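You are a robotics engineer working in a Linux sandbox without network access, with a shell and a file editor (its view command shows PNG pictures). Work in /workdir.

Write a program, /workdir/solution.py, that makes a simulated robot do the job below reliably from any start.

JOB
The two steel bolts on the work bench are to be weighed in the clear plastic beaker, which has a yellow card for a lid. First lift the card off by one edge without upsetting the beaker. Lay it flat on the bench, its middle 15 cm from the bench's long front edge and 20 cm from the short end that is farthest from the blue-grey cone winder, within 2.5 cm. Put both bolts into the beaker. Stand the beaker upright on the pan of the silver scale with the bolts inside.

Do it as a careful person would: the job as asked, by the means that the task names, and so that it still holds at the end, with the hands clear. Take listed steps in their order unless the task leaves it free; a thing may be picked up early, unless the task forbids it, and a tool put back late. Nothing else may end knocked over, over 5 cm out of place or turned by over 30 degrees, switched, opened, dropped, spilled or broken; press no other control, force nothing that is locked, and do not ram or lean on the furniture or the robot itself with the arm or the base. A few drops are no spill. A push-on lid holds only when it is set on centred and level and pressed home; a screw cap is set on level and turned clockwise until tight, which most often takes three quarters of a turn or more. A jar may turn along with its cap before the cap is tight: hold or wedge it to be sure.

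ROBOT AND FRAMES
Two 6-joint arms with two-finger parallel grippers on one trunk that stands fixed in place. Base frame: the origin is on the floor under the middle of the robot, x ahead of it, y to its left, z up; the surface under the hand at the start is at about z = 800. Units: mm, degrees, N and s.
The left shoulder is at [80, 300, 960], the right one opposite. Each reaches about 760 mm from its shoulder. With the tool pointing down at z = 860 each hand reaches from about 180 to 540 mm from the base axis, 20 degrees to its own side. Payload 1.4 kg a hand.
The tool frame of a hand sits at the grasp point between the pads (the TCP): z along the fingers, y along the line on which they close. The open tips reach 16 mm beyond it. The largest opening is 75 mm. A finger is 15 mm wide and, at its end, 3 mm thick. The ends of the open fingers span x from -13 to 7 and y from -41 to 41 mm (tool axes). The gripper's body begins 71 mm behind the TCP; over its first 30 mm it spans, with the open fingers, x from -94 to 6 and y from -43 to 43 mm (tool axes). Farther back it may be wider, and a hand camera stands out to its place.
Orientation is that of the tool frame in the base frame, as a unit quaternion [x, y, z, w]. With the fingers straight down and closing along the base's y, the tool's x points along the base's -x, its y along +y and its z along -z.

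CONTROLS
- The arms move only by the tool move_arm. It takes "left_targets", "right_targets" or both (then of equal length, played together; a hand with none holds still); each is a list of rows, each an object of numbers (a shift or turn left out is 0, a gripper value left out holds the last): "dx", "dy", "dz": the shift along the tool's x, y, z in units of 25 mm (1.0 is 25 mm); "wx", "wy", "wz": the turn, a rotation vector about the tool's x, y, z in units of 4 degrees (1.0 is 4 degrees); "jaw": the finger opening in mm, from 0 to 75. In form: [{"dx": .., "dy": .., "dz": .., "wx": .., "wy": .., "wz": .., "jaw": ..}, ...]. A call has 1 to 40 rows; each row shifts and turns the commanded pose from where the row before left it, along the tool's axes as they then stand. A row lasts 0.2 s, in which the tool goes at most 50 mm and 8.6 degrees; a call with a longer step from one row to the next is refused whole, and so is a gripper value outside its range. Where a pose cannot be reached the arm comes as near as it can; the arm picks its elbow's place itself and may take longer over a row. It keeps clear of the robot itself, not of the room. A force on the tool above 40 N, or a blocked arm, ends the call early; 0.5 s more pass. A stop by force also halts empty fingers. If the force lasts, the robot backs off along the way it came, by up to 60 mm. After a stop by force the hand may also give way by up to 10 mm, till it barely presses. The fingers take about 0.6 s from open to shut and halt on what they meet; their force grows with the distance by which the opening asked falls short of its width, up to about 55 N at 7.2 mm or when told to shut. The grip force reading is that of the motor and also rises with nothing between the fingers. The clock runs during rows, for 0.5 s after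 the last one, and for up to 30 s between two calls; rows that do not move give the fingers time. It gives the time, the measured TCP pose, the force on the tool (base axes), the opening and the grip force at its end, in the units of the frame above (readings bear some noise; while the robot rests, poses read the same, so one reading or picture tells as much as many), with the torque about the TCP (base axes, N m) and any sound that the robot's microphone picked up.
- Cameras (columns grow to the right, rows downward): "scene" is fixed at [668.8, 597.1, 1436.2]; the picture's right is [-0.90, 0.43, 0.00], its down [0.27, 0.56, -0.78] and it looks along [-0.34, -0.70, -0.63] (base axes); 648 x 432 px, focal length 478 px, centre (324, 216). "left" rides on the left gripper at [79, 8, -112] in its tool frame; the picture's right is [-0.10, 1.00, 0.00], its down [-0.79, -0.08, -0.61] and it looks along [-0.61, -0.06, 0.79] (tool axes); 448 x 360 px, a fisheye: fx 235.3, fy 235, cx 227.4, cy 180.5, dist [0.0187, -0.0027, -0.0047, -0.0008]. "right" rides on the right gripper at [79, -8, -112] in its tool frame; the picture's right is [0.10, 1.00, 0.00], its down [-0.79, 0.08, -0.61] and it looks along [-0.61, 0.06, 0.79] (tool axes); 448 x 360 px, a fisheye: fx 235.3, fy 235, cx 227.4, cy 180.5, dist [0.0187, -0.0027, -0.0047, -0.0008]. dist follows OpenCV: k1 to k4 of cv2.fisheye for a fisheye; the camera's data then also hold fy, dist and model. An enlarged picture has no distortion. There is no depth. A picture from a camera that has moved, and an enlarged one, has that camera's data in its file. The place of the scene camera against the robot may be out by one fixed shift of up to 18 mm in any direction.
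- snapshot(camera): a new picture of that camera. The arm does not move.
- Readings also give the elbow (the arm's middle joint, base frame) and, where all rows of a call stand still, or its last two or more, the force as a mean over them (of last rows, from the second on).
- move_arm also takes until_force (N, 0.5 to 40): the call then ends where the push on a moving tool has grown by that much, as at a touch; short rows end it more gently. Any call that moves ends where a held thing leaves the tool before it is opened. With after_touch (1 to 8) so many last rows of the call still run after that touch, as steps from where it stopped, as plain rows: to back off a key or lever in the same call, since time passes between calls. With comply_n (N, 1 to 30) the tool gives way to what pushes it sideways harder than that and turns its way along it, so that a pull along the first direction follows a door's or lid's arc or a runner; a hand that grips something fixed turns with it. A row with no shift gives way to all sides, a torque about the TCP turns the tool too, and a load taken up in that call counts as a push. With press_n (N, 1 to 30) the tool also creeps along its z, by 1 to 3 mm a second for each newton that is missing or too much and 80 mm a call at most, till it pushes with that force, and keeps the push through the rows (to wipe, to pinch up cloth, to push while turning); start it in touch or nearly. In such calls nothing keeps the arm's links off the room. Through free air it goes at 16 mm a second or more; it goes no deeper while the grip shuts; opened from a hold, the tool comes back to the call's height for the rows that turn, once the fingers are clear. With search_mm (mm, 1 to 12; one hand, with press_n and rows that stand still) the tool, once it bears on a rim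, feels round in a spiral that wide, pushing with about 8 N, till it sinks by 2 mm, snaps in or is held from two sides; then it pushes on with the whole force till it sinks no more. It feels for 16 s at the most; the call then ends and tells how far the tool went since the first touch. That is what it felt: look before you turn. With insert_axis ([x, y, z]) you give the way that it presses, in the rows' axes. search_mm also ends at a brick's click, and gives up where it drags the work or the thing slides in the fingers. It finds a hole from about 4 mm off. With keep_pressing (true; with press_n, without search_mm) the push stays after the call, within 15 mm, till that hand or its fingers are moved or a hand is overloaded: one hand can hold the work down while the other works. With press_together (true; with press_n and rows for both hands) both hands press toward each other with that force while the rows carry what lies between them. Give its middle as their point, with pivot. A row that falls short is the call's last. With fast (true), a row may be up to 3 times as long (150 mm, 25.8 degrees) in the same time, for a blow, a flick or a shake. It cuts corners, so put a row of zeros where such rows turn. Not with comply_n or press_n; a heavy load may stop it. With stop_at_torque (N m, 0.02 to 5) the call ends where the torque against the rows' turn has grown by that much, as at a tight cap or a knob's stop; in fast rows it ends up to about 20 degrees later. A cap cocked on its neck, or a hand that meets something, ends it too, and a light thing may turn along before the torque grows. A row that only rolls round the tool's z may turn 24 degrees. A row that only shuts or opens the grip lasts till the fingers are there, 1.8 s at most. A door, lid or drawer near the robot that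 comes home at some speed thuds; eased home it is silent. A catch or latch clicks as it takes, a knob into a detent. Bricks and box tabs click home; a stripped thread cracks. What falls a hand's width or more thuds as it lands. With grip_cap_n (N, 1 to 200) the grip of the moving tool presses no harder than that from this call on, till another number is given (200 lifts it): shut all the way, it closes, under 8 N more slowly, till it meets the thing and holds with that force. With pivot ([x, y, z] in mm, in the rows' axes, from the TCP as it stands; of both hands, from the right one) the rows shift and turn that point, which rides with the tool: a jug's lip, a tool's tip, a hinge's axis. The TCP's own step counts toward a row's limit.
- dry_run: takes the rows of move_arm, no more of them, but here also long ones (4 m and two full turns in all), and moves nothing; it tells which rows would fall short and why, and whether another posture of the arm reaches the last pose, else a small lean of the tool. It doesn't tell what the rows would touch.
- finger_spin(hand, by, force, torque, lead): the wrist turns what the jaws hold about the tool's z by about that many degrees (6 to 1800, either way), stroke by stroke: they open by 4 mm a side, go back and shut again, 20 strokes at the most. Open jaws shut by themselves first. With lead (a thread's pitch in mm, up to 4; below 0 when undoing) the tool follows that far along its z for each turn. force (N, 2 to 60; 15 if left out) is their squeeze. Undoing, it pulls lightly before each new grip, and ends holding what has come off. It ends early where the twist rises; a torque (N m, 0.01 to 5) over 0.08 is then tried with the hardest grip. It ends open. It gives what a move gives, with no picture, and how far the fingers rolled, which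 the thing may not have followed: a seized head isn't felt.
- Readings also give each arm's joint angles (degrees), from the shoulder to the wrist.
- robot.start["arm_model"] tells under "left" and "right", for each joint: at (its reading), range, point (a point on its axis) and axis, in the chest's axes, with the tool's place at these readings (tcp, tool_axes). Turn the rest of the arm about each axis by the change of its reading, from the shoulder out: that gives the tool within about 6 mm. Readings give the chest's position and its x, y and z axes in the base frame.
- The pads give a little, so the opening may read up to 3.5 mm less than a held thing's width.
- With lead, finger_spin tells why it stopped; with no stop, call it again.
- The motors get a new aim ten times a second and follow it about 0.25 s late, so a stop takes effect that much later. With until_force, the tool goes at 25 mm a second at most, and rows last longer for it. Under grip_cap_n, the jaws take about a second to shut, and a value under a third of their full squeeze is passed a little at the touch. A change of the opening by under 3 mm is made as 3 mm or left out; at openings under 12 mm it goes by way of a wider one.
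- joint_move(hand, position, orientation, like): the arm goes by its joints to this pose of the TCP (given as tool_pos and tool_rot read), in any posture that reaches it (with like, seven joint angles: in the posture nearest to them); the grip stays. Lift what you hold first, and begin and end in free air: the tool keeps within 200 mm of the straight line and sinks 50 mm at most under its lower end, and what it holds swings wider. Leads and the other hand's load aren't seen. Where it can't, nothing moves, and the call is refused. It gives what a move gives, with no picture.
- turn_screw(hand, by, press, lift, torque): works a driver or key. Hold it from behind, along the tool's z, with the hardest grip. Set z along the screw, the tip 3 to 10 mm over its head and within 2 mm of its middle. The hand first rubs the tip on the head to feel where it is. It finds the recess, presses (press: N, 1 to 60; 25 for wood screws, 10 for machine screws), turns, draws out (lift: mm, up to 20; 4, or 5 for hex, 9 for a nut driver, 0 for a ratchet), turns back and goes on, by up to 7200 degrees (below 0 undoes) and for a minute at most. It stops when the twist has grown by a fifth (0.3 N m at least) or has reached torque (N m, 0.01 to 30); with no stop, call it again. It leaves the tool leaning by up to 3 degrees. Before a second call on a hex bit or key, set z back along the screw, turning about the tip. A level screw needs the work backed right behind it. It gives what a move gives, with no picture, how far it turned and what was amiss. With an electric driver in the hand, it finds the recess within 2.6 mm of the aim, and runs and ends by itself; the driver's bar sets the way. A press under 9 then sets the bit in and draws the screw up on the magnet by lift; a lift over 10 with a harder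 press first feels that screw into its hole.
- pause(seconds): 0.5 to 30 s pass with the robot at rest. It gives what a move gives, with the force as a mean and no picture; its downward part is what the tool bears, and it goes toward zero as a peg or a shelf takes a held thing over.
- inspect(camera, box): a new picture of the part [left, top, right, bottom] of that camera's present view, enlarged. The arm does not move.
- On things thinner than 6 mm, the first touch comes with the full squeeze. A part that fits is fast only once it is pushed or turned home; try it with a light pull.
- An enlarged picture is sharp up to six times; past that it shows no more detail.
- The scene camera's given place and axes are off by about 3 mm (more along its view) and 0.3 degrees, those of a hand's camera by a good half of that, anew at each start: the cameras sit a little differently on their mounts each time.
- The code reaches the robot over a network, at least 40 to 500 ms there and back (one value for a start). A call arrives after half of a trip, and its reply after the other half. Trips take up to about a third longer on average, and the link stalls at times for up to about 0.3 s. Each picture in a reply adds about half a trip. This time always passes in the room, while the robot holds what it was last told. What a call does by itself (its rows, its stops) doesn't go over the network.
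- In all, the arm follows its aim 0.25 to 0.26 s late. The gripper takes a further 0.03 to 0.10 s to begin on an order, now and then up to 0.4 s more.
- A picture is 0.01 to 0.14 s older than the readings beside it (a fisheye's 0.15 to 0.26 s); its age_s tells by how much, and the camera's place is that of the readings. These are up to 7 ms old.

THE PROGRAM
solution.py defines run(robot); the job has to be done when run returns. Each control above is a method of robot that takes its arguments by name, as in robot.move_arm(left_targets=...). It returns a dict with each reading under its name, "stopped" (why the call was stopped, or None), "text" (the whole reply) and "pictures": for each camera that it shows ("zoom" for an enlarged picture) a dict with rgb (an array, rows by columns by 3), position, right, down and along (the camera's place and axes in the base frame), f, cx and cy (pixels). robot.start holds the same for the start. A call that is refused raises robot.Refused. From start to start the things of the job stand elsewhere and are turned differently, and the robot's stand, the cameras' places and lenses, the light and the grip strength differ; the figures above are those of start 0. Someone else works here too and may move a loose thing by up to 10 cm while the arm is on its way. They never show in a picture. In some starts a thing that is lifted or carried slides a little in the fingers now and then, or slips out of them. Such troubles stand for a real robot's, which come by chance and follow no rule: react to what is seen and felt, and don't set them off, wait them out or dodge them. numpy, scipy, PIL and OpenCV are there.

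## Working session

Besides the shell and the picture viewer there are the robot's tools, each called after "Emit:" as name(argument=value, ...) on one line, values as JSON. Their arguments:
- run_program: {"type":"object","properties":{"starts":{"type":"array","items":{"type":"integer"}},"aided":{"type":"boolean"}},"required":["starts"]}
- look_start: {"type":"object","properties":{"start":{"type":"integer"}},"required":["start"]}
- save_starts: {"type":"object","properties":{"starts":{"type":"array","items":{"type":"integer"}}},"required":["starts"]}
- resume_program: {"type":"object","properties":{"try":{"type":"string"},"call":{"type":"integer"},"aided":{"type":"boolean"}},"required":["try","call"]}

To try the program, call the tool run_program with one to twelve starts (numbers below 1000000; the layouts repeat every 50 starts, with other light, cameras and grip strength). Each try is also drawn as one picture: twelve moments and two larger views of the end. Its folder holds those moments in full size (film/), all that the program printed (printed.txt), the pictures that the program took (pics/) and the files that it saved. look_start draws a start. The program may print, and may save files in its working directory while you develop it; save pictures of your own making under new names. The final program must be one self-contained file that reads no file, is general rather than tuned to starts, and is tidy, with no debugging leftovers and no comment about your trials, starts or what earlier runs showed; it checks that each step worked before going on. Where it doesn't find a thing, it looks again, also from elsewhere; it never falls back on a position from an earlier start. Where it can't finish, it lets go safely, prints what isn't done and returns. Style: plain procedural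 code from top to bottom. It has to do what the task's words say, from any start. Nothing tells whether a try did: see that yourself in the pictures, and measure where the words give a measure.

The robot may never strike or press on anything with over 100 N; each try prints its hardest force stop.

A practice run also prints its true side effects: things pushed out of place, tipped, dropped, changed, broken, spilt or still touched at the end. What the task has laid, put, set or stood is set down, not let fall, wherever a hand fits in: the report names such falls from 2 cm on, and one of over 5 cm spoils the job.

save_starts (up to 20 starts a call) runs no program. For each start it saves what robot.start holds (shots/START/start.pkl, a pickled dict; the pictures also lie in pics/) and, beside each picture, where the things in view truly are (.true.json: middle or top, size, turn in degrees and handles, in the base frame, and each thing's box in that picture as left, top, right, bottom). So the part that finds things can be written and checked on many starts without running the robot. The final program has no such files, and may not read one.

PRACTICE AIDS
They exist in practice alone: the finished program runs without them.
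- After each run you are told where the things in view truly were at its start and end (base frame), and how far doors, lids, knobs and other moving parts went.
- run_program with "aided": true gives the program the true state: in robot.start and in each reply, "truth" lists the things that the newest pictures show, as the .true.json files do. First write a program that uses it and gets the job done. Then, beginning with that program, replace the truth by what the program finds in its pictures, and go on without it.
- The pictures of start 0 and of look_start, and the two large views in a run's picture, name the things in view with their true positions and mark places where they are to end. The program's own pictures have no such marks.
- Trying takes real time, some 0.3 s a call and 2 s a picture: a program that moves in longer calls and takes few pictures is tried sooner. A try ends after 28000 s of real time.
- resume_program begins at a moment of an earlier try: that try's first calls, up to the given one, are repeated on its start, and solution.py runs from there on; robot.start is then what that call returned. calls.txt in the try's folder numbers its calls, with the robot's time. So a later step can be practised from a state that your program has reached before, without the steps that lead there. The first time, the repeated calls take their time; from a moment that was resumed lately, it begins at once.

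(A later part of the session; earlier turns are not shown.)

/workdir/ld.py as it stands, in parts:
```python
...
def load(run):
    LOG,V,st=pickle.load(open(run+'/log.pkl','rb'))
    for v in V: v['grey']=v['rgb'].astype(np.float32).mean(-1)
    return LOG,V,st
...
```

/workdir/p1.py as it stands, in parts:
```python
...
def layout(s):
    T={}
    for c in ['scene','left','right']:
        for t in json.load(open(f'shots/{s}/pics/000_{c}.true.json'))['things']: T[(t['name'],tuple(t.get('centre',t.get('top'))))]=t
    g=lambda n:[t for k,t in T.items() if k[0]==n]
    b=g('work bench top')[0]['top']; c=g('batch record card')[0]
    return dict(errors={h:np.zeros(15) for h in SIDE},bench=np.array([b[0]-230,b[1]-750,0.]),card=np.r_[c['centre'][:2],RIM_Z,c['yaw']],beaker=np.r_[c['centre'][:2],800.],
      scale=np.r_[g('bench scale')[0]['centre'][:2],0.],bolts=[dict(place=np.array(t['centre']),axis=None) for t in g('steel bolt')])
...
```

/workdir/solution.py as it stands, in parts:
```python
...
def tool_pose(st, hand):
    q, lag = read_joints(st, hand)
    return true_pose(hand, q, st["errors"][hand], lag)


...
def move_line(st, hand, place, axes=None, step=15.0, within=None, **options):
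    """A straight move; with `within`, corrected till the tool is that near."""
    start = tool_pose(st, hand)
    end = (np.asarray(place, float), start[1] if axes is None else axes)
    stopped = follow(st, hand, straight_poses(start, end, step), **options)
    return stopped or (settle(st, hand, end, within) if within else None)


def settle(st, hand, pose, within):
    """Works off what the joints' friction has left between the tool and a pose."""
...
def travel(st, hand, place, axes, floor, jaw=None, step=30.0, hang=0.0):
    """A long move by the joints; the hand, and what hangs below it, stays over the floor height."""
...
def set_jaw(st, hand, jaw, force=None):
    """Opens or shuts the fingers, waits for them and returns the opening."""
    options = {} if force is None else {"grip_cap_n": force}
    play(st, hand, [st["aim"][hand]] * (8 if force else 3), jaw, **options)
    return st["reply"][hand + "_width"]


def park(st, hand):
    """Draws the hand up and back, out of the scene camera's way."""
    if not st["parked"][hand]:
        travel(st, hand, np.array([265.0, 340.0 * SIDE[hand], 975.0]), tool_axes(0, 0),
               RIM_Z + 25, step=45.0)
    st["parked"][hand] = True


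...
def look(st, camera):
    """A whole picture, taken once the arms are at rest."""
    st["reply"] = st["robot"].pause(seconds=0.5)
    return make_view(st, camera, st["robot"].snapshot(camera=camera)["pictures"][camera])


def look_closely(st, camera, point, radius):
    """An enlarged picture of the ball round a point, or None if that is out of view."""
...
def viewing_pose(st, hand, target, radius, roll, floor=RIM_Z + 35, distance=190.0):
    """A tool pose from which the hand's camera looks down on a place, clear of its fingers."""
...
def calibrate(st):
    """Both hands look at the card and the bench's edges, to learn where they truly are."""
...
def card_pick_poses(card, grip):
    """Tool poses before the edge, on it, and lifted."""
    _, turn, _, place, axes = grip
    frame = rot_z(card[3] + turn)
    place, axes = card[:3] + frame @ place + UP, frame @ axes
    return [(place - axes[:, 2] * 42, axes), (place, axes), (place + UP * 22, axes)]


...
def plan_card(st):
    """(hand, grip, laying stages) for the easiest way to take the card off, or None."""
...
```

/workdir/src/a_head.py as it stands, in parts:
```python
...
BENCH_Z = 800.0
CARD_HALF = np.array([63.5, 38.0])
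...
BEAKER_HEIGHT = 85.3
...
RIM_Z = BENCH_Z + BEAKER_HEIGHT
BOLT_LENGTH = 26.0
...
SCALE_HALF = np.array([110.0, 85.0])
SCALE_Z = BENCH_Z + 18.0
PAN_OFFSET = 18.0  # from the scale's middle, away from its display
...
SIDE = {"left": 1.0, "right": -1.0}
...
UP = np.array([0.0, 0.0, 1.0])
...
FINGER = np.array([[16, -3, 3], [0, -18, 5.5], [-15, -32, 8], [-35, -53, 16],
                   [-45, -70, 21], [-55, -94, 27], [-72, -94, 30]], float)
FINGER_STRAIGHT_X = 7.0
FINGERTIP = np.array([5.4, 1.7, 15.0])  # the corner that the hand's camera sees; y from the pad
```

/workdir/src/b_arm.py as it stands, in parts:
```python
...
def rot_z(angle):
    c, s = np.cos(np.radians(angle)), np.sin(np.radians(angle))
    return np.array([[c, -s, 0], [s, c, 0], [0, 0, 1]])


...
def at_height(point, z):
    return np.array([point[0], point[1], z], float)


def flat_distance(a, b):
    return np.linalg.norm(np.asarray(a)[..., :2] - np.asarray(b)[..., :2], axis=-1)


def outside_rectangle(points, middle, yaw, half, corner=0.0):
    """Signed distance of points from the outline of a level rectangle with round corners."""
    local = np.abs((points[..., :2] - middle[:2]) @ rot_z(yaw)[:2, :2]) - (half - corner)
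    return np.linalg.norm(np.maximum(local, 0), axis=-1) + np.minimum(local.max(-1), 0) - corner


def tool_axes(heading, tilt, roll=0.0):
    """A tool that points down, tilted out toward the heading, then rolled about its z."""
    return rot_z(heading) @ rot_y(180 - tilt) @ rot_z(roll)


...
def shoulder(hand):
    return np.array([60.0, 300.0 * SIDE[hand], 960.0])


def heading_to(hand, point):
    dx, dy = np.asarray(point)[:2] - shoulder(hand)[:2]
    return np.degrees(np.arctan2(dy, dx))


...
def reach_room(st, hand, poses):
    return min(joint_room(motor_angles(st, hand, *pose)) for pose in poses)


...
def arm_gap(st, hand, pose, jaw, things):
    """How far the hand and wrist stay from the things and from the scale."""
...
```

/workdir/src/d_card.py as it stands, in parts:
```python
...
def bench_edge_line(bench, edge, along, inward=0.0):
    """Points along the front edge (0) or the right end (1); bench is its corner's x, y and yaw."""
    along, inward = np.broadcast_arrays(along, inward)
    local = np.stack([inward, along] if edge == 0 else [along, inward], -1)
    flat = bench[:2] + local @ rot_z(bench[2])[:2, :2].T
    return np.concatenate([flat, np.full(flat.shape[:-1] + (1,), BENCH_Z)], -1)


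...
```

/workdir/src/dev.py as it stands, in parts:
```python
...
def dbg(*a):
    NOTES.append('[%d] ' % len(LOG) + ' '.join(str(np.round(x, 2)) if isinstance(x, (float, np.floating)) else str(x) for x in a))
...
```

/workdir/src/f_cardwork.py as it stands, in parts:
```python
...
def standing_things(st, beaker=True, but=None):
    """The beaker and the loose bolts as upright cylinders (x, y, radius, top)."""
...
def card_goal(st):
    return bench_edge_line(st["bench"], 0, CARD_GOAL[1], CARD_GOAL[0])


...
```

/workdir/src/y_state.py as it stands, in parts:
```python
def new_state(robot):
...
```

```bash
cd /workdir; cat src/f_cardwork.py src/y_state.py src/t2.py src/dev.py ld.py mont.py p1.py
```

```text
# ---------------------------------------------------------------- the card

def standing_things(st, beaker=True, but=None):
    """The beaker and the loose bolts as upright cylinders (x, y, radius, top)."""
    things = [(*bolt["place"][:2], 11.0 if bolt["axis"] is None else 17.0, BENCH_Z + BOLT_LENGTH)
              for bolt in st["bolts"] if bolt is not but]
    if beaker:
        things.append((*st["beaker"][:2], RIM_RADIUS + 2.5, st["beaker"][2] + BEAKER_HEIGHT))
    return things


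def card_goal(st):
    return bench_edge_line(st["bench"], 0, CARD_GOAL[1], CARD_GOAL[0])


def card_grips():
    """Ways to pinch one edge of the card by its faces, best first.

    Each is given in a frame at the card's middle whose x runs from the pinched edge to the
    opposite one: (cost, that frame's turn on the card, half sizes, TCP place, tool axes).
    """
    grips = []
    for turn, skew, flip in itertools.product((0, 90, 180, 270), (0, 15, -15, 30, -30), (1, -1)):
        half = CARD_HALF if turn % 180 == 0 else CARD_HALF[::-1]
        axes = tool_axes(skew, 90, 90 * flip)
        for aside in ((0, 16, -16) if turn % 180 == 0 else (48, -48)):
            tip = np.array([20 - half[0], aside, CARD_THICK / 2])
            cost = abs(skew) / 3 + abs(aside) / 3
            grips.append((cost, turn, half, tip - axes @ [2, 0, 16], axes))
    return sorted(grips, key=lambda grip: grip[0])


def card_pick_poses(card, grip):
    """Tool poses before the edge, on it, and lifted."""
    _, turn, _, place, axes = grip
    frame = rot_z(card[3] + turn)
    place, axes = card[:3] + frame @ place + UP, frame @ axes
    return [(place - axes[:, 2] * 42, axes), (place, axes), (place + UP * 22, axes)]


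def card_lay_poses(goal, grip, heading):
    """(pose, opening) for each stage of laying the card down with its far edge toward the heading.

    The far edge is set down first; the fingers open, the lower one lets the near edge down
    and draws out from under it.
    """
    _, _, half, place, axes = grip
    frame, slope = rot_z(heading), rot_y(np.degrees(np.arcsin(39 / (2 * half[0] - 4))))
    slope = slope if half[0] > half[1] else rot_y(24)
    far_edge = np.array([half[0], 0, 0])
    touch = (goal + frame @ (far_edge + slope @ (place - far_edge)) + UP * 2, frame @ slope @ axes)
    stages = [((touch[0] + UP * 25, touch[1]), 0), (touch, 0)]
    tip = goal + frame @ (place + axes @ [2, 0, 16])
    ahead = frame @ axes[:, 2]
    lower = -np.sign(axes[2, 1])
    for pitch, jaw, rise, back in ((30, 12, 20, 0), (42, 28, 9, 3), (42, 28, 5, 5), (42, 28, 5, 38)):
        steep = rot_vector(np.cross(UP, ahead) * pitch) @ frame @ axes
        lower_tip = at_height(tip - ahead * back, BENCH_Z + rise)
        stages.append(((lower_tip - steep @ [2, lower * jaw / 2, 16], steep), jaw))
    return stages


def plan_card_lay(st, hand, grip):
    """(cost, stages) of the best way to lay the card down from this grip, or None."""
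    goal, things = card_goal(st), standing_things(st)
    options = []
    for swing in range(-90, 91, 15):
        heading = heading_to(hand, goal) + swing
        stages = card_lay_poses(goal, grip, heading)
        room = reach_room(st, hand, [pose for pose, _ in stages])
        if room < 4:
            continue
        gap = min(arm_gap(st, hand, pose, jaw, things) for pose, jaw in stages)
        spare = min(outside_rectangle(np.array(thing), goal, heading, grip[2]) - thing[2]
                    for thing in things)
        if gap > 6 and spare > 3:
            options.append((max(0, 15 - room) + max(0, 25 - gap) + max(0, 20 - spare)
                            + abs(swing) / 15, stages))
    return min(options, key=lambda option: option[0], default=None)


def plan_card(st):
    """(hand, grip, laying stages) for the easiest way to take the card off, or None."""
    best = (np.inf, None)
    for grip, hand in itertools.product(card_grips(), ("right", "left")):
        poses = card_pick_poses(st["card"], grip)
        room = reach_room(st, hand, poses + [(poses[0][0] + UP * 70, poses[0][1])])
        cost = grip[0] + max(0, 15 - room) + (8 if hand == "left" else 0)
        if room < 3 or cost >= best[0]:
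            continue
        if min(arm_gap(st, hand, pose, 35, standing_things(st)) for pose in poses[:2]) < 5:
            continue
        lay = plan_card_lay(st, hand, grip)
        if lay is not None and cost + lay[0] < best[0]:
            best = (cost + lay[0], (hand, grip, lay[1]))
    return best[1]


def new_state(robot):
    start = robot.start
    st = {"robot": robot, "reply": start, "lenses": {},
          "aim": {hand: inverse(hand, *read_pose(start, hand)) for hand in SIDE},
          "jaw": {hand: start[hand + "_width"] for hand in SIDE},
          "parked": {hand: False for hand in SIDE},
          "errors": {"left": np.zeros(15), "right": np.zeros(15), "scene": np.zeros(6)},
          "bench": None, "card": None, "beaker": None, "scale": None, "bolts": []}
    for camera in ("scene", "left", "right"):
        lens = st["lenses"][camera] = make_view(st, camera, start["pictures"][camera])
        if camera != "scene":
            place, axes = lens["tool"]
            lens["mount"] = (axes.T @ (lens["pose"][0] - place), axes.T @ lens["pose"][1])
    return st


def truth_update(st):
    if 'off' not in st: st['off'] = np.r_[st['card'][:2] - TRUTH['batch record card'][0]['centre'][:2], 0]
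    o = st['off']
    st['beaker'] = np.r_[(TRUTH['measuring beaker'][0]['centre'] + o)[:2], BENCH_Z]
    st['scale'] = np.r_[(TRUTH['bench scale'][0]['centre'] + o)[:2], 0]
    st['bolts'] = [dict(place=t['centre'] + o, axis=None) for t in TRUTH['steel bolt'] if flat_distance(t['centre'] + o, st['beaker']) > 33]

def tell(st, tag):
    for n in ('batch record card', 'measuring beaker', 'steel bolt'):
        dbg(tag, n, [(t['centre'], t.get('yaw'), t.get('tilt')) for t in TRUTH[n]])

def wedge_pose(point, heading, tilt):
    axes = tool_axes(heading, tilt)
    return point - axes @ [0, 0, 10], axes

def pick_pose(st, hand, point, tilts):
    for tilt in tilts:
        for swing in (0, 20, -20, 40, -40):
            h = heading_to(hand, point) + swing
            if reach_room(st, hand, [wedge_pose(point, h, tilt), wedge_pose(at_height(point, 925), h, tilt)]) > 4 and arm_gap(st, hand, wedge_pose(point, h, tilt), 35, [t for t in standing_things(st) if flat_distance(t, point) > 20]) > 5: return h, tilt
    return None

def carry_beaker(st, hand, to):
    b = st['beaker']
    for tilt in range(25, 76, 5):
        P = [(at_height(p, p[2] + BEAKER_HEIGHT - 10), tool_axes(heading_to(hand, p), tilt)) for p in (b, to)]
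        if reach_room(st, hand, P + [(p + UP * 50, a) for p, a in P]) > 5: break
    dbg('beaker tilt', tilt)
    (p, a), (p2, a2) = P
    vp = viewing_pose(st, hand, b + UP * 50, 45, 0, distance=170)
    travel(st, hand, *vp, RIM_Z + 20, jaw=75); look(st, hand); look_closely(st, hand, b + UP * 45, 70)
    travel(st, hand, p + UP * 45 - a[:, 2] * 15, a, RIM_Z + 12, jaw=75); settle(st, hand, (p + UP * 45 - a[:, 2] * 15, a), 1.5)
    look(st, hand); look_closely(st, hand, b + UP * 55, 70)
    move_line(st, hand, p, a, step=8, within=1.5)
    look(st, hand); tell(st, 'around')
    dbg('beaker width', set_jaw(st, hand, 0, 8), st['reply'][hand + '_grip_force'])
    z = max(b[2], to[2]) + 35 + BEAKER_HEIGHT - 10
    move_line(st, hand, at_height(p, z), a, step=8); look(st, hand); look(st, 'scene'); tell(st, 'lifted')
    move_line(st, hand, at_height(p2, z), a2, step=15, within=4)
    move_line(st, hand, p2 + UP * 8, a2, step=8); move_line(st, hand, p2 - UP, a2, step=3, within=2); look(st, hand); tell(st, 'down')
    set_jaw(st, hand, 75)
    move_line(st, hand, p2 + UP * 55 - a2[:, 2] * 15, a2, step=8); look(st, hand)
    park(st, hand); look(st, 'scene'); look_closely(st, 'scene', to + UP * 40, 75); tell(st, 'beaker moved'); truth_update(st)

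def run(robot):
    st = new_state(robot)
    for hand in SIDE: park(st, hand)
    ok = calibrate(st)
    dbg(ok, st['card'], TRUTH['batch record card'][0]['centre'], st['bench'], TRUTH['work bench top'][0]['top'])
    for k, e in st['errors'].items(): dbg(k, e)
    truth_update(st)
    for b in st['bolts']: look_closely(st, 'scene', b['place'], 45)
    hand, grip, stages = plan_card(st); dbg(hand, grip[:2])
    before, on, lifted = card_pick_poses(st['card'], grip)
    travel(st, hand, before[0] + UP * 70, before[1], RIM_Z + 15, jaw=35)
    look(st, hand)
    move_line(st, hand, *before, within=2); look(st, hand); look_closely(st, 'scene', st['card'][:3], 110)
    move_line(st, hand, *on, step=8, within=1.5); dbg('on', tool_pose(st, hand)[0] - on[0]); look(st, hand)
    dbg('card width', set_jaw(st, hand, 0, 20), st['reply'][hand + '_grip_force']); look_closely(st, 'scene', st['card'][:3], 110); tell(st, 'pinched')
    move_line(st, hand, *lifted, step=6); look(st, hand); look_closely(st, 'scene', st['card'][:3], 110); tell(st, 'lifted')
    move_line(st, hand, lifted[0] + UP * 45, lifted[1], step=12)
    travel(st, hand, stages[0][0][0] + UP * 80, stages[0][0][1], RIM_Z + 20); look(st, hand)
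    for k, (pose, jaw) in enumerate(stages):
        if jaw != st['jaw'][hand]: set_jaw(st, hand, jaw)
        move_line(st, hand, *pose, step=8 if k else 15, within=2.0); dbg('stage', k, tool_pose(st, hand)[0] - pose[0], st['reply'][hand + '_ft_force'])
        if k in (1, 2, 4, 5): look_closely(st, 'scene', card_goal(st) + UP * 20, 110); dbg([(t['centre'], t.get('tilt')) for t in TRUTH['batch record card']])
        if k in (0,): look(st, hand)
    move_line(st, hand, tool_pose(st, hand)[0] + UP * 60); park(st, hand)
    look(st, 'scene'); look_closely(st, 'scene', st['beaker'] + UP * 40, 75); tell(st, 'laid'); truth_update(st)
    if min(flat_distance(st['beaker'], shoulder(h)) for h in SIDE) > 540:
        spots = [np.array([x, y, BENCH_Z]) for x in range(int(st['bench'][0]) + 60, 520, 10) for y in range(-100, 60, 10)]
        spots = [s for s in spots if min(flat_distance(s, b['place']) for b in st['bolts']) > 80 and outside_rectangle(s, st['scale'], 0, SCALE_HALF) > 60 and flat_distance(s, card_goal(st)) > 120 and min(flat_distance(s, shoulder(h)) for h in SIDE) < 530]
        if spots:
            carry_beaker(st, min(SIDE, key=lambda h: flat_distance(st['beaker'], shoulder(h))), min(spots, key=lambda s: flat_distance(s, st['beaker']) + max(flat_distance(s, shoulder(h)) for h in SIDE)))
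    for n in range(len(st['bolts'])):
        if not st['bolts']: break
        bolt = st['bolts'][0]; point = at_height(bolt['place'], 821)
        hand = min(SIDE, key=lambda h: max(flat_distance(point, shoulder(h)), flat_distance(st['beaker'], shoulder(h))))
        h2, tilt = pick_pose(st, hand, at_height(st['beaker'], 880), (22, 28, 34, 40, 46, 52))
        h, tilt1 = pick_pose(st, hand, point, (tilt, tilt + 6, tilt + 12)); dbg('bolt', hand, tilt, tilt1)
        p, a = wedge_pose(point, h, tilt1)
        travel(st, hand, p + UP * 45, a, RIM_Z + 15, jaw=35); settle(st, hand, (p + UP * 45, a), 2)
        look(st, hand); look_closely(st, hand, bolt['place'], 32)
        move_line(st, hand, p, a, step=8, within=1.2); dbg('at bolt', tool_pose(st, hand)[0] - p); look_closely(st, hand, bolt['place'], 32)
        dbg('bolt width', set_jaw(st, hand, 0, 20), st['reply'][hand + '_grip_force'])
        move_line(st, hand, p + UP * 25, a, step=8); look_closely(st, hand, bolt['place'] + UP * 25, 32); tell(st, 'bolt up'); dbg(tool_pose(st, hand)[0] + a @ [0, 0, 10] - st['off'])
        over = wedge_pose(at_height(st['beaker'], 925), h2, tilt)
        move_line(st, hand, at_height(p, over[0][2]), a); travel(st, hand, *over, RIM_Z + 20); settle(st, hand, over, 1.5)
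        look(st, hand); look_closely(st, hand, st['beaker'] + UP * 55, 60)
        inside = wedge_pose(at_height(st['beaker'], (893, 850)[n]), h2, tilt)
        move_line(st, hand, *inside, step=6, within=1.5); look_closely(st, hand, st['beaker'] + UP * 55, 60); tell(st, 'inside')
        set_jaw(st, hand, 16)
        move_line(st, hand, *over, step=10); look_closely(st, hand, st['beaker'] + UP * 40, 60)
        park(st, hand); look(st, 'scene'); look_closely(st, 'scene', st['beaker'] + UP * 40, 75); tell(st, 'bolt in'); truth_update(st)
    carry_beaker(st, 'left', np.r_[st['scale'][:2] + [PAN_OFFSET, 0], SCALE_Z])

# ---- development wrapper
import pickle, time, traceback
np.set_printoptions(precision=1, suppress=True, linewidth=200)
LOG = []; NOTES = []; TRUTH = {}; VIEWS = []
def dbg(*a):
    NOTES.append('[%d] ' % len(LOG) + ' '.join(str(np.round(x, 2)) if isinstance(x, (float, np.floating)) else str(x) for x in a))
class Proxy:
    def __init__(s, r): s.r = r; s.start = r.start; s.Refused = r.Refused; s.note(r.start)
    def note(s, rep):
        if rep.get('truth'):
            for nm in {t['name'] for t in rep['truth']}: TRUTH[nm] = [t for t in rep['truth'] if t['name'] == nm]
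    def __getattr__(s, name):
        def f(**k):
            rep = getattr(s.r, name)(**k); s.note(rep)
            LOG.append((name, k, {a: b for a, b in rep.items() if a not in ('pictures', 'truth')}))
            if rep.get('stopped'): dbg('STOP', rep['stopped'])
            if 'sound' in rep.get('text', ''): dbg([l for l in rep['text'].split('\n') if 'sound' in l])
            return rep
        return f
_make_view = make_view
def make_view(st, camera, picture):
    v = _make_view(st, camera, picture); v['truth'] = dict(TRUTH); v['call'] = len(LOG); VIEWS.append(v); STATE[0] = st
    import inspect; v['by'] = [f.function for f in inspect.stack(0)[1:5]]
    return v
STATE = [None]
_run = run
def run(robot):
    t0 = time.process_time()
    try: _run(Proxy(robot))
    except Exception: print(traceback.format_exc()[-900:]); dbg(traceback.format_exc())
    dbg('cpu', time.process_time() - t0)
    open('notes.txt', 'w').write('\n'.join(NOTES) + '\n')
    st = {k: v for k, v in STATE[0].items() if k not in ('robot', 'reply', 'views')}
    pickle.dump((LOG, [{k: x for k, x in v.items() if k != 'grey'} for v in VIEWS], st), open('log.pkl', 'wb'))
import pickle,glob,sys,time,os,numpy as np,cv2
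from mont import mont
np.set_printoptions(precision=1,suppress=True,linewidth=200)
for f in sorted(glob.glob('/workdir/src/[a-h]_*.py')): exec(open(f).read())
def load(run):
    LOG,V,st=pickle.load(open(run+'/log.pkl','rb'))
    for v in V: v['grey']=v['rgb'].astype(np.float32).mean(-1)
    return LOG,V,st
def ring(c,r,z,n=90):
    a=np.linspace(0,2*np.pi,n); return np.stack([c[0]+r*np.cos(a),c[1]+r*np.sin(a),np.full(n,z)],-1)
def dots(im,uv,col,s=1,r=0):
    for u in np.atleast_2d(uv): cv2.circle(im,(int(round((u[0]+.5)*s-.5)),int(round((u[1]+.5)*s-.5))),r,col,-1)
def bgr(v,s=1): return cv2.resize(v['rgb'][...,::-1].copy(),None,fx=s,fy=s,interpolation=cv2.INTER_CUBIC)
import sys,cv2,numpy as np
def mont(files,cols,out,scale=1,labels=None):
    ims=[cv2.imread(f) if isinstance(f,str) else f for f in files]
    h=max(i.shape[0] for i in ims);w=max(i.shape[1] for i in ims)
    rows=(len(ims)+cols-1)//cols
    M=np.zeros((rows*h,cols*w,3),np.uint8)
    for k,i in enumerate(ims):
        i=i.copy()
        cv2.putText(i,str(labels[k] if labels else k),(3,14),0,0.5,(0,0,255),1)
        M[k//cols*h:k//cols*h+i.shape[0],k%cols*w:k%cols*w+i.shape[1]]=i
    if scale!=1: M=cv2.resize(M,None,fx=scale,fy=scale,interpolation=cv2.INTER_AREA if scale<1 else cv2.INTER_CUBIC)
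    cv2.imwrite(out,M)
if __name__=='__main__':
    mont(sys.argv[3:],int(sys.argv[2]),sys.argv[1],labels=[f.split('/')[-1][:-4] for f in sys.argv[3:]])
import json,sys,time,numpy as np
exec(''.join(open('src/'+f).read() for f in ['a_head.py','b_arm.py','c_cam.py','d_card.py','f_cardwork.py']))
def layout(s):
    T={}
    for c in ['scene','left','right']:
        for t in json.load(open(f'shots/{s}/pics/000_{c}.true.json'))['things']: T[(t['name'],tuple(t.get('centre',t.get('top'))))]=t
    g=lambda n:[t for k,t in T.items() if k[0]==n]
    b=g('work bench top')[0]['top']; c=g('batch record card')[0]
    return dict(errors={h:np.zeros(15) for h in SIDE},bench=np.array([b[0]-230,b[1]-750,0.]),card=np.r_[c['centre'][:2],RIM_Z,c['yaw']],beaker=np.r_[c['centre'][:2],800.],
      scale=np.r_[g('bench scale')[0]['centre'][:2],0.],bolts=[dict(place=np.array(t['centre']),axis=None) for t in g('steel bolt')])
if __name__=='__main__':
  for s in range(40):
    st=layout(s); t=time.time(); p=plan_card(st)
    print(s,st['card'].round(),None if p is None else (p[0],round(p[1][0],1),p[1][1],round(reach_room(st,p[0],card_pick_poses(st['card'],p[1])))),'%.1fs'%(time.time()-t),end=' | ' if s%2==0 else '\n')
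```

View /workdir/start0/pics/000_scene.png

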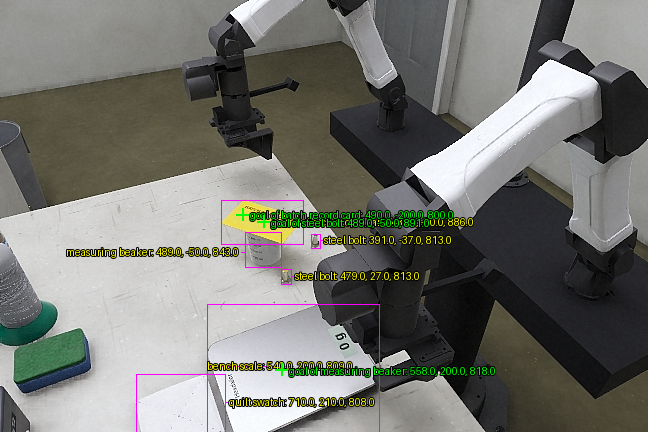

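```bash
cd /workdir; cat runs/008_start0/notes.txt | cut -c1-220; python3 -c "
import json
d=json.load(open('shots/0/pics/000_scene.true.json'))
for t in d['things']: print(t)
"
```

```text
[32] True [490.5 -50.5 885.5 128.8] [489.0, -50.0, 886.0] [ 341.4 -400.9    0. ] [570.0, 350.0, 800.0]
[32] left [ 0.1 -0.1 -0.   0.7 -0.6  0.4 -0.1  2.  -0.3  2.9  1.1 -4.2  0.1  0.   0.1]
[32] right [-0.1 -0.   0.6  1.1 -1.  -3.1  0.1 -3.  -0.9  2.3  1.1  0.6 -0.1 -0.1 -0. ]
[32] scene [14.7 11.7  4.1 -0.   0.1 -0.1]
[36] right (26.0, 270)
[47] on [ 0.6  0.8 -0.7]
[50] card width 1.6 29.9
[52] pinched batch record card [([489.0, -50.0, 889.0], 129.0, 1)]
[52] pinched measuring beaker [([489.0, -50.0, 843.0], 129.0, 0)]
[52] pinched steel bolt [([479.0, 27.0, 813.0], -116.0, 0), ([391.0, -37.0, 813.0], 98.0, 0)]
[57] lifted batch record card [([488.0, -50.0, 902.0], 129.0, 1)]
[57] lifted measuring beaker [([489.0, -50.0, 843.0], 129.0, 0)]
[57] lifted steel bolt [([479.0, 27.0, 813.0], -116.0, 0), ([391.0, -37.0, 813.0], 98.0, 0)]
[63] stage 0 [ 0.3 -0.3 -0.6] [0.2, -0.2, 3.2]
[67] stage 1 [ 0.1 -0.3 -0.5] [-2.0, 0.7, 1.5]
[69] [([494.0, -199.0, 822.0], 23)]
[72] stage 2 [ 0.7 -0.3  0.7] [-0.6, 0.8, -2.6]
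[74] [([494.0, -197.0, 816.0], 15)]
[76] stage 3 [ 0.3  0.2 -1.3] [-0.4, -0.5, -1.7]
[78] stage 4 [-0.4  0.9  1.5] [-1.7, 1.7, -2.0]
[80] [([495.0, -193.0, 810.0], 8)]
[83] stage 5 [-0.2  0.3  0.9] [3.9, -1.3, -1.3]
[85] [([497.0, -194.0, 801.0], 0)]
[91] laid batch record card [([497.0, -194.0, 801.0], 106.0, 0)]
[91] laid measuring beaker [([489.0, -50.0, 843.0], 129.0, 0)]
[91] laid steel bolt [([479.0, 27.0, 813.0], -116.0, 0), ([391.0, -37.0, 813.0], 98.0, 0)]
[91] Traceback (most recent call last):
  File "solution.py", line 909, in run
    try: _run(Proxy(robot))
         ~~~~^^^^^^^^^^^^^^
  File "solution.py", line 864, in run
    h, tilt1 = pick_pose(st, hand, point, (tilt, tilt + 6, tilt + 12)); dbg('bolt', hand, tilt, tilt1)
    ^^^^^^^^
TypeError: cannot unpack non-iterable NoneType object

[91] cpu 6.76
{'name': 'batch record card', 'centre': [489.0, -50.0, 886.0], 'size': [127.0, 76.0, 2.0], 'yaw': 129.0, 'tilt': 0, 'foot_top_z': [885.0, 888.0], 'box': [221, 200, 303, 244]}
{'name': 'work bench top', 'top': [570.0, 350.0, 800.0], 'size': [1440.0, 420.0], 'yaw': -90.0}
{'name': 'steel bolt', 'centre': [479.0, 27.0, 813.0], 'size': [17.0, 17.0, 26.0], 'yaw': -116.0, 'tilt': 0, 'foot_top_z': [800.0, 826.0], 'box': [281, 269, 291, 284]}
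{'name': 'measuring beaker', 'centre': [489.0, -50.0, 843.0], 'size': [70.0, 68.0, 85.0], 'yaw': 129.0, 'tilt': 0, 'foot_top_z': [800.0, 885.0], 'box': [245, 232, 281, 267]}
{'name': 'steel bolt', 'centre': [391.0, -37.0, 813.0], 'size': [17.0, 17.0, 26.0], 'yaw': 98.0, 'tilt': 0, 'foot_top_z': [800.0, 826.0], 'box': [311, 234, 320, 248]}
{'name': 'bench scale pan', 'top': [558.0, 200.0, 818.0], 'size': [146.0, 140.0], 'yaw': -90.0}
{'name': 'bench scale tare button', 'centre': [454.0, 145.0, 819.0], 'handles': [[454.0, 145.0, 821.0]], 'moves': 'slides', 'axis': [0.0, 0.0, -1.0], 'now': -0.0, 'shut_open': [0.0, 2.0]}
{'name': 'bench scale', 'centre': [540.0, 200.0, 809.0], 'size': [170.0, 220.0, 18.0], 'yaw': -90.0, 'tilt': 0, 'foot_top_z': [800.0, 818.0], 'box': [207, 304, 379, 432]}
{'name': 'quilt swatch', 'centre': [710.0, 210.0, 808.0], 'corners': [[760.0, 160.0, 809.0], [760.0, 260.0, 809.0], [660.0, 260.0, 809.0], [660.0, 160.0, 809.0]], 'top_z': 818.0, 'box': [136, 374, 225, 432]}
{'name': 'thickness gauge needle', 'centre': [726.0, 397.0, 935.0], 'moves': 'turns', 'axis': [1.0, 0.0, 0.0], 'pivot': [728.0, 400.0, 940.0], 'now': 298.8, 'shut_open': [-5.0, 305.0]}
{'name': 'gauge plunger', 'centre': [760.0, 400.0, 983.0], 'handles': [[760.0, 400.0, 1056.0]], 'moves': 'slides', 'axis': [0.0, 0.0, 1.0], 'now': 49.8, 'shut_open': [0.0, 50.0]}
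{'name': 'nearly empty cone', 'centre': [710.0, 590.0, 884.0], 'size': [94.0, 94.0, 168.0], 'yaw': 50.0, 'tilt': 0, 'foot_top_z': [800.0, 968.0]}
```

```bash
cd /workdir; cat > src/g_plan.py <<'EOF'
# ---------------------------------------------------------------- planning for the bolts and the beaker

def tip_pose(point, heading, tilt):
    """The tool pose that puts the middle of the fingers' ends at a point."""
    axes = tool_axes(heading, tilt)
    return point - axes @ FINGER_END, axes


def raised(pose, rise):
    return pose[0] + UP * rise, pose[1]


def plan_bolt_grasp(st, hand, bolt):
    """(cost, pose) of the best grasp on a bolt's shank, or None."""
    toward, things = heading_to(hand, bolt["place"]), standing_things(st, but=bolt)
    if bolt["axis"] is None:
        point = at_height(bolt["place"], BENCH_Z + BOLT_LENGTH - 10)
        swings = range(-105, 106, 15)
    else:
        point = at_height(bolt["place"] + 3 * rot_z(bolt["axis"])[:, 0], BENCH_Z + 3.5)
        swings = [(bolt["axis"] + turn - toward + 180) % 360 - 180 for turn in (0, 180)]
    options = []
    for swing, tilt in itertools.product(swings, (0, 11, 22, 33, 44)):
        pose = tip_pose(point, toward + swing, tilt)
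        room = reach_room(st, hand, [pose, raised(pose, RIM_Z + 40 - point[2])])
        gap = arm_gap(st, hand, pose, BOLT_JAW, things) if room > 3 else 0.0
        if gap > 4:
            options.append((max(0, 15 - room) + max(0, 22 - gap) + abs(swing) / 15 + abs(tilt - 22) / 6, pose))
    return min(options, key=lambda option: option[0], default=None)


def plan_bolt_release(st, hand, beaker):
    """(cost, pose) that has the fingers as deep in the beaker as they go freely, or None."""
    rim = beaker[2] + BEAKER_HEIGHT
    for tilt, depth, ahead in ((22, 47, 4), (28, 47, 8), (34, 44, 11), (40, 42, 15), (46, 38, 17)):
        heading = heading_to(hand, beaker)
        pose = tip_pose(at_height(beaker, rim - depth) + ahead * rot_z(heading)[:, 0], heading, tilt)
        room = reach_room(st, hand, [pose, raised(pose, depth + 35)])
        if room > 4:
            return tilt - 22, pose
    return None


def beaker_pose(beaker, heading, tilt):
    """The tool pose that has the fingers round the beaker's upper part."""
    point = beaker + UP * (BEAKER_HEIGHT - 24) + 9 * rot_z(heading)[:, 0]
    return tip_pose(point, heading, tilt)


def plan_beaker_carry(st, hand, origin, target):
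    """(cost, pose at the origin, pose at the target) to carry the beaker upright, or None."""
    things = standing_things(st, beaker=False)
    options = []
    for tilt in (35, 42, 49, 56, 63):
        ends = []
        for beaker in (origin, target):
            poses = [beaker_pose(beaker, heading_to(hand, beaker) + swing, tilt) for swing in (0, 20, -20)]
            costs = [max(0, 15 - room) + k if room > 3 and arm_gap(st, hand, pose, 75, things) > 5 else np.inf
                     for k, pose in enumerate(poses)
                     for room in [reach_room(st, hand, [pose, raised(pose, 50)])]]
            ends.append((min(costs), poses[int(np.argmin(costs))]))
        options.append((ends[0][0] + ends[1][0] + abs(tilt - 42) / 4, ends[0][1], ends[1][1]))
    best = min(options, key=lambda option: option[0])
    return best if best[0] < np.inf else None


def pan_middle(st):
    return at_height(st["scale"][:2] + PAN_OFFSET * rot_z(st["scale"][2])[:2, 0], SCALE_Z)


def plan_bolt(st, bolt):
    """(cost, hand, grasp) for the hand that best brings a bolt into the beaker, or None."""
    options = []
    for hand in SIDE:
        release = plan_bolt_release(st, hand, st["beaker"])
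        grasp = release and plan_bolt_grasp(st, hand, bolt)
        if grasp:
            options.append((release[0] + grasp[0], hand, grasp[1]))
    return min(options, key=lambda option: option[0], default=None)


def free_spots(st):
    """Places on the bench, between the arms, where the beaker can stand clear of everything."""
    along, inward = np.meshgrid(np.arange(200.0, 700.0, 15.0), np.arange(55.0, 260.0, 15.0))
    spots = bench_edge_line(st["bench"], 0, along, inward).reshape(-1, 3)
    spare = np.minimum(outside_rectangle(spots, st["scale"], st["scale"][2], SCALE_HALF),
                       outside_rectangle(spots, st["card"], st["card"][3], CARD_HALF)) - 45
    for x, y, radius, _ in standing_things(st, beaker=False):
        spare = np.minimum(spare, flat_distance(spots, (x, y)) - radius - 55)
    return spots[spare > 0], spare[spare > 0]


def plan_staging(st):
    """(hand, spot) to move the beaker to, so that the bolts and the scale are in reach, or None."""
    spots, spare = free_spots(st)
    far = np.maximum(*(flat_distance(spots, shoulder(hand)) for hand in SIDE))
    costs = np.maximum(far, 500) + 2 * np.maximum(0, 30 - spare) + 0.1 * flat_distance(spots, st["beaker"])
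    for spot in spots[np.argsort(costs)[:60]]:
        staged = dict(st, beaker=spot)
        if all(plan_bolt(staged, bolt) for bolt in st["bolts"]):
            for hand in sorted(SIDE, key=lambda side: flat_distance(st["beaker"], shoulder(side))):
                if plan_beaker_carry(st, hand, st["beaker"], spot):
                    return hand, spot
    return None


EOF
python3 - <<'EOF'
import re
s=open('/workdir/src/a_head.py').read()
s=s.replace("FINGERTIP = ","FINGER_END = np.array([2.0, 0.0, 16.0])\nBOLT_JAW = 30.0\nFINGERTIP = ")
open('/workdir/src/a_head.py','w').write(s)
EOF
cat > p2.py <<'EOF'
from p1 import *
exec(open('src/g_plan.py').read())
np.set_printoptions(precision=1,suppress=True,linewidth=200)
st=layout(0)
# wedge fit in the rim: best centre and depth per tilt
for jaw in (10,15):
  for tilt in (10,16,22,28,34,40,46):
    P=[]
    for z in np.arange(16.0,-73,-0.5):
        e,t=(np.interp(-z,-FINGER[:,0],FINGER[:,k]) for k in (1,2))
        for x in (e,7): P+=[[x,s*(jaw/2+t),z] for s in (-1,1)]
    P=(np.array(P)-FINGER_END)@tool_axes(0,tilt).T
    out=[]
    for tol in (0,2,3):
      best=(0,0)
      for ahead in np.arange(-15,25,1.):
        r=np.hypot(P[:,0]+ahead,P[:,1]); bad=P[r>33.3-tol,2]
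        best=max(best,(round(bad.min(),1),ahead))
      out.append(best)
    print(jaw,tilt,[(float(a),float(b)) for a,b in out])
EOF
python3 p2.py
```

```text
10 10 [(51.3, -11.0), (48.1, -10.0), (45.9, -10.0)]
10 16 [(52.3, -3.0), (49.2, -3.0), (47.6, -3.0)]
10 22 [(52.4, 4.0), (49.1, 4.0), (47.4, 4.0)]
10 28 [(50.6, 11.0), (48.0, 11.0), (46.2, 10.0)]
10 34 [(48.2, 18.0), (45.3, 17.0), (43.6, 16.0)]
10 40 [(44.7, 24.0), (41.6, 22.0), (40.1, 21.0)]
10 46 [(37.7, 24.0), (36.0, 24.0), (35.3, 24.0)]
15 10 [(48.7, -10.0), (45.2, -9.0), (43.9, -9.0)]
15 16 [(50.0, -3.0), (46.2, -3.0), (44.3, -3.0)]
15 22 [(49.6, 4.0), (46.3, 4.0), (44.9, 4.0)]
15 28 [(48.0, 11.0), (45.4, 11.0), (43.6, 10.0)]
15 34 [(46.1, 18.0), (42.4, 16.0), (41.3, 16.0)]
15 40 [(42.4, 23.0), (38.9, 21.0), (37.4, 21.0)]
15 46 [(36.0, 24.0), (34.3, 24.0), (33.6, 24.0)]
```

```bash
cd /workdir; sed -i 's/((22, 47, 4), (28, 47, 8), (34, 44, 11), (40, 42, 15), (46, 38, 17))/((22, 47, 4), (28, 46, 10), (34, 42, 15))/' src/g_plan.py
cat > p2.py <<'EOF'
from p1 import *
exec(open('src/g_plan.py').read())
np.set_printoptions(precision=1,suppress=True,linewidth=200)
for s in range(40):
    st=layout(s); t=time.time(); st['card']=np.r_[card_goal(st),20]
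    pb=[plan_bolt(st,b) for b in st['bolts']]; pc=plan_beaker_carry(st,'left',st['beaker'],pan_middle(st))
    o=f"{s} {st['beaker'][:2].round()} {[p and (round(p[0]),p[1][0]) for p in pb]} {pc and round(pc[0])}"
    if not(all(pb) and pc):
        g=plan_staging(st); o+=f" stage {g and (g[0][0],g[1][:2])}"
        if g:
            st['beaker']=g[1]; pc=plan_beaker_carry(st,'left',st['beaker'],pan_middle(st)); o+=f" {[round(plan_bolt(st,b)[0]) for b in st['bolts']]} {pc and round(pc[0])}"
    print(o,'%.1fs'%(time.time()-t))
EOF
python3 p2.py
```

```text
0 [489. -50.] [(11, 'l'), (3, 'r')] 0 0.3s
1 [566.   9.] [None, None] 0 stage ('l', array([395., -75.])) [0, 8] 0 0.7s
2 [609.  15.] [None, None] 0 stage ('l', array([505.,  40.])) [5, 1] 0 0.7s
3 [396. -44.] [(0, 'r'), (0, 'l')] 0 0.3s
4 [429. -51.] [(7, 'l'), (2, 'l')] 0 0.4s
5 [563.  46.] [(12, 'l'), (14, 'l')] 0 0.2s
6 [536.  61.] [(2, 'l'), (0, 'l')] 0 0.2s
7 [426.  92.] [(0, 'l'), (0, 'l')] 0 0.3s
8 [533.  55.] [(0, 'l'), (3, 'l')] 0 0.2s
9 [522. -25.] [(6, 'r'), (12, 'r')] 0 0.3s
10 [544.  16.] [(12, 'l'), (12, 'r')] 0 0.3s
11 [609.  23.] [None, None] 0 stage ('l', array([345.,  -5.])) [4, 4] 0 0.7s
12 [486. -45.] [(0, 'r'), (1, 'r')] 0 0.3s
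13 [540. -10.] [(12, 'r'), (12, 'l')] 0 0.3s
14 [440.  -6.] [(0, 'r'), (8, 'r')] 0 0.3s
15 [472. -56.] [(0, 'r'), (0, 'r')] 0 0.3s
16 [463. -67.] [(2, 'r'), (2, 'r')] 0 0.3s
17 [631.  28.] [None, None] 2 stage ('l', array([450.,  10.])) [2, 2] 0 0.7s
18 [568.  72.] [(12, 'l'), (12, 'l')] 0 0.2s
19 [459.  -3.] [(0, 'l'), (10, 'l')] 0 0.3s
20 [458.  11.] [(4, 'r'), (0, 'l')] 0 0.3s
21 [672. -60.] [None, None] 7 stage ('r', array([395.,  20.])) [3, 2] 0 0.7s
22 [640. -61.] [None, None] 5 stage ('r', array([ 360., -100.])) [0, 0] 0 0.7s
23 [662.  -8.] [None, None] 4 stage ('r', array([395.,  75.])) [3, 0] 0 0.7s
24 [588. -45.] [None, None] 2 stage ('r', array([450.,  -5.])) [2, 5] 0 0.7s
25 [503.  11.] [(0, 'l'), (4, 'l')] 0 0.3s
26 [425.  -4.] [(0, 'r'), (0, 'r')] 0 0.3s
27 [422.  49.] [(0, 'r'), (1, 'l')] 0 0.3s
28 [444. -52.] [(8, 'r'), (0, 'r')] 0 0.3s
29 [496.  96.] [(0, 'l'), (10, 'l')] 0 0.2s
30 [ 590. -128.] [(12, 'r'), (13, 'r')] 4 0.2s
31 [522. -14.] [(6, 'r'), (6, 'r')] 0 0.4s
32 [553.  95.] [(6, 'l'), (6, 'l')] 0 0.2s
33 [613. -43.] [None, None] 2 stage ('r', array([435.,  25.])) [3, 9] 0 0.6s
34 [529.  12.] [(8, 'l'), (6, 'l')] 0 0.4s
35 [514. -58.] [(3, 'r'), (3, 'r')] 0 0.3s
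36 [607. -16.] [None, None] 2 stage ('r', array([450., -10.])) [0, 0] 0 0.7s
37 [546. -28.] [(12, 'r'), (12, 'r')] 0 0.2s
38 [438.  12.] [(0, 'l'), (5, 'r')] 0 0.4s
39 [559. -32.] [(12, 'r'), (12, 'r')] 0 0.2s
```

```bash
cd /workdir; cat > src/t3.py <<'EOF'
def truth_update(st):
    if 'off' not in st: st['off'] = np.r_[st['card'][:2] - TRUTH['batch record card'][0]['centre'][:2], 0]
    o = st['off']
    b = TRUTH['measuring beaker'][0]
    st['beaker'] = np.r_[(b['centre'] + o)[:2], BENCH_Z if b['centre'][2] < 852 else SCALE_Z]
    st['scale'] = np.r_[(TRUTH['bench scale'][0]['centre'] + o)[:2], 0]
    st['bolts'] = [dict(place=t['centre'] + o, axis=None if t['tilt'] < 30 else t['yaw']) for t in TRUTH['steel bolt'] if flat_distance(t['centre'] + o, st['beaker']) > 33]
    c = TRUTH['batch record card'][0]
    st['card'] = np.r_[(c['centre'] + o)[:2], RIM_Z if c['centre'][2] > 850 else BENCH_Z, c['yaw']]

def tell(st, tag):
    dbg(tag, ' '.join('%s %s/%s' % (n.split()[-1], np.array(t['centre']).astype(int), t.get('tilt')) for n in ('batch record card', 'measuring beaker', 'steel bolt') for t in TRUTH[n]))

def carry_beaker(st, hand, to):
    b = st['beaker']
    vp = viewing_pose(st, hand, b + UP * 50, 45, 0, distance=170)
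    travel(st, hand, *vp, RIM_Z + 20, jaw=75); look(st, hand); truth_update(st); b = st['beaker']
    _, (p, a), (p2, a2) = plan_beaker_carry(st, hand, b, to)
    back = -at_height(a[:, 2], 0) / np.linalg.norm(a[:2, 2])
    before = (p + back * 45 + UP * 12, a)
    travel(st, hand, *raised(before, 35), RIM_Z + 12, jaw=75); move_line(st, hand, *before, within=1.5)
    look(st, hand); tell(st, 'before beaker')
    move_line(st, hand, p + back * 22 + UP * 5, a, step=8, within=1.0); look(st, hand)
    move_line(st, hand, p, a, step=6, within=1.5)
    look(st, hand); tell(st, 'around')
    dbg('beaker width', set_jaw(st, hand, 0, 10), st['reply'][hand + '_grip_force']); look(st, hand); tell(st, 'gripped')
    z = p[2] - b[2] + 800 + 34
    move_line(st, hand, at_height(p, z), a, step=8); look(st, hand); look_closely(st, 'scene', b + UP * 70, 75); tell(st, 'lifted')
    move_line(st, hand, at_height(p2, z), a2, step=15, within=4); dbg('width', st['reply'][hand + '_width']); look(st, hand); tell(st, 'over')
    move_line(st, hand, p2 + UP * 8, a2, step=8); dbg(st['reply'][hand + '_ft_force']); move_line(st, hand, p2 - UP, a2, step=3, within=2); dbg(st['reply'][hand + '_ft_force']); look(st, hand); tell(st, 'down')
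    set_jaw(st, hand, 75)
    back = -at_height(a2[:, 2], 0) / np.linalg.norm(a2[:2, 2])
    move_line(st, hand, p2 + back * 45 + UP * 12, a2, step=6); look(st, hand)
    park(st, hand); look(st, 'scene'); look_closely(st, 'scene', to + UP * 40, 75); tell(st, 'beaker moved'); truth_update(st)

def run(robot):
    st = new_state(robot)
    for hand in SIDE: park(st, hand)
    ok = calibrate(st) or calibrate(st)
    dbg(ok, st['card'], TRUTH['batch record card'][0]['centre'], st['bench'], TRUTH['work bench top'][0]['top'])
    for k, e in st['errors'].items(): dbg(k, e)
    truth_update(st); tell(st, 'start')
    for b in st['bolts']: look_closely(st, 'scene', b['place'], 45)
    look_closely(st, 'scene', at_height(st['scale'], 818), 150)
    vp = viewing_pose(st, 'left', at_height(st['scale'], 818), 60, 0, distance=230)
    travel(st, 'left', *vp, RIM_Z + 35, jaw=75); look(st, 'left'); park(st, 'left')
    for attempt in range(3):
        look(st, 'scene'); truth_update(st); card = st['card']
        hand, grip, stages = plan_card(st); dbg(hand, grip[:2])
        before, on, lifted = card_pick_poses(st['card'], grip)
        travel(st, hand, before[0] + UP * 70, before[1], RIM_Z + 15, jaw=35)
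        look(st, hand); truth_update(st); tell(st, 'near card')
        if flat_distance(card, st['card']) < 3: break
        park(st, hand)
    move_line(st, hand, *before, within=2); look(st, hand)
    move_line(st, hand, *on, step=8, within=1.5); dbg('on', tool_pose(st, hand)[0] - on[0]); look(st, hand)
    dbg('card width', set_jaw(st, hand, 0, 20), st['reply'][hand + '_grip_force']); look(st, hand); tell(st, 'pinched')
    move_line(st, hand, *lifted, step=6); look(st, hand); tell(st, 'lifted')
    move_line(st, hand, lifted[0] + UP * 45, lifted[1], step=12)
    travel(st, hand, stages[0][0][0] + UP * 80, stages[0][0][1], RIM_Z + 20); look(st, hand); look_closely(st, 'scene', card_goal(st) + UP * 120, 110); tell(st, 'over goal'); dbg('width', st['reply'][hand + '_width'])
    for k, (pose, jaw) in enumerate(stages):
        if jaw != st['jaw'][hand]: set_jaw(st, hand, jaw)
        move_line(st, hand, *pose, step=8 if k else 15, within=2.0)
    move_line(st, hand, tool_pose(st, hand)[0] + UP * 60); look(st, hand); park(st, hand)
    look(st, 'scene'); look_closely(st, 'scene', card_goal(st), 100); look_closely(st, 'scene', st['beaker'] + UP * 40, 75); tell(st, 'laid'); truth_update(st); dbg('card off', st['card'][:2] - card_goal(st)[:2])
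    for n in range(6):
        if not st['bolts']: break
        if not (all(plan_bolt(st, b) for b in st['bolts'])):
            carry_beaker(st, *plan_staging(st))
        (_, hand, grasp), bolt = min(((plan_bolt(st, b), b) for b in st['bolts']), key=lambda o: o[0][0])
        dbg('bolt', hand, bolt['place'], bolt['axis'])
        vp = viewing_pose(st, hand, st['beaker'] + UP * 50, 45, 0, distance=170)
        travel(st, hand, *vp, RIM_Z + 20, jaw=BOLT_JAW); look(st, hand)
        hover = raised(grasp, 35)
        travel(st, hand, *raised(grasp, 85), RIM_Z + 15, jaw=BOLT_JAW); look(st, hand); move_line(st, hand, *hover, within=2)
        look(st, hand); look_closely(st, hand, bolt['place'], 32); truth_update(st); tell(st, 'hover')
        if min(flat_distance(b['place'], bolt['place']) for b in st['bolts']) > 3: park(st, hand); continue
        move_line(st, hand, *grasp, step=8, within=1.2); dbg('at bolt', tool_pose(st, hand)[0] - grasp[0])
        dbg('bolt width', set_jaw(st, hand, 0, 20), st['reply'][hand + '_grip_force'])
        move_line(st, hand, *raised(grasp, 105), step=15); look_closely(st, hand, bolt['place'] + UP * 105, 32); tell(st, 'bolt up'); dbg(tool_pose(st, hand)[0] + grasp[1] @ FINGER_END - st['off'], st['reply'][hand + '_width'])
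        _, inside = plan_bolt_release(st, hand, st['beaker'])
        over = raised(inside, 82)
        travel(st, hand, *over, RIM_Z + 30); settle(st, hand, over, 1.5)
        look(st, hand); look_closely(st, hand, st['beaker'] + UP * 75, 60); tell(st, 'over beaker'); dbg(st['reply'][hand + '_width'])
        old = st['beaker']; truth_update(st)
        if flat_distance(old, st['beaker']) > 2:
            _, inside = plan_bolt_release(st, hand, st['beaker']); over = raised(inside, 82); move_line(st, hand, *over, within=1.5)
        if st['reply'][hand + '_width'] > 4:
            move_line(st, hand, *raised(inside, 15), step=8, within=1.2); look(st, hand)
            move_line(st, hand, *inside, step=5, within=1.2); look(st, hand); tell(st, 'inside'); dbg(tool_pose(st, hand)[0] - inside[0])
            dbg('open', set_jaw(st, hand, 14)); look(st, hand); tell(st, 'released')
            move_line(st, hand, *over, step=10); look(st, hand)
        park(st, hand); look(st, 'scene'); look_closely(st, 'scene', st['beaker'] + UP * 40, 75); tell(st, 'bolt in'); truth_update(st)
    carry_beaker(st, 'left', pan_middle(st))
EOF
cat > mk.sh <<'EOF'
cd /workdir/src; cat [a-h]_*.py y_state.py $1 dev.py > ../solution.py
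EOF
sh mk.sh t3.py
```

```text
(no output)
```

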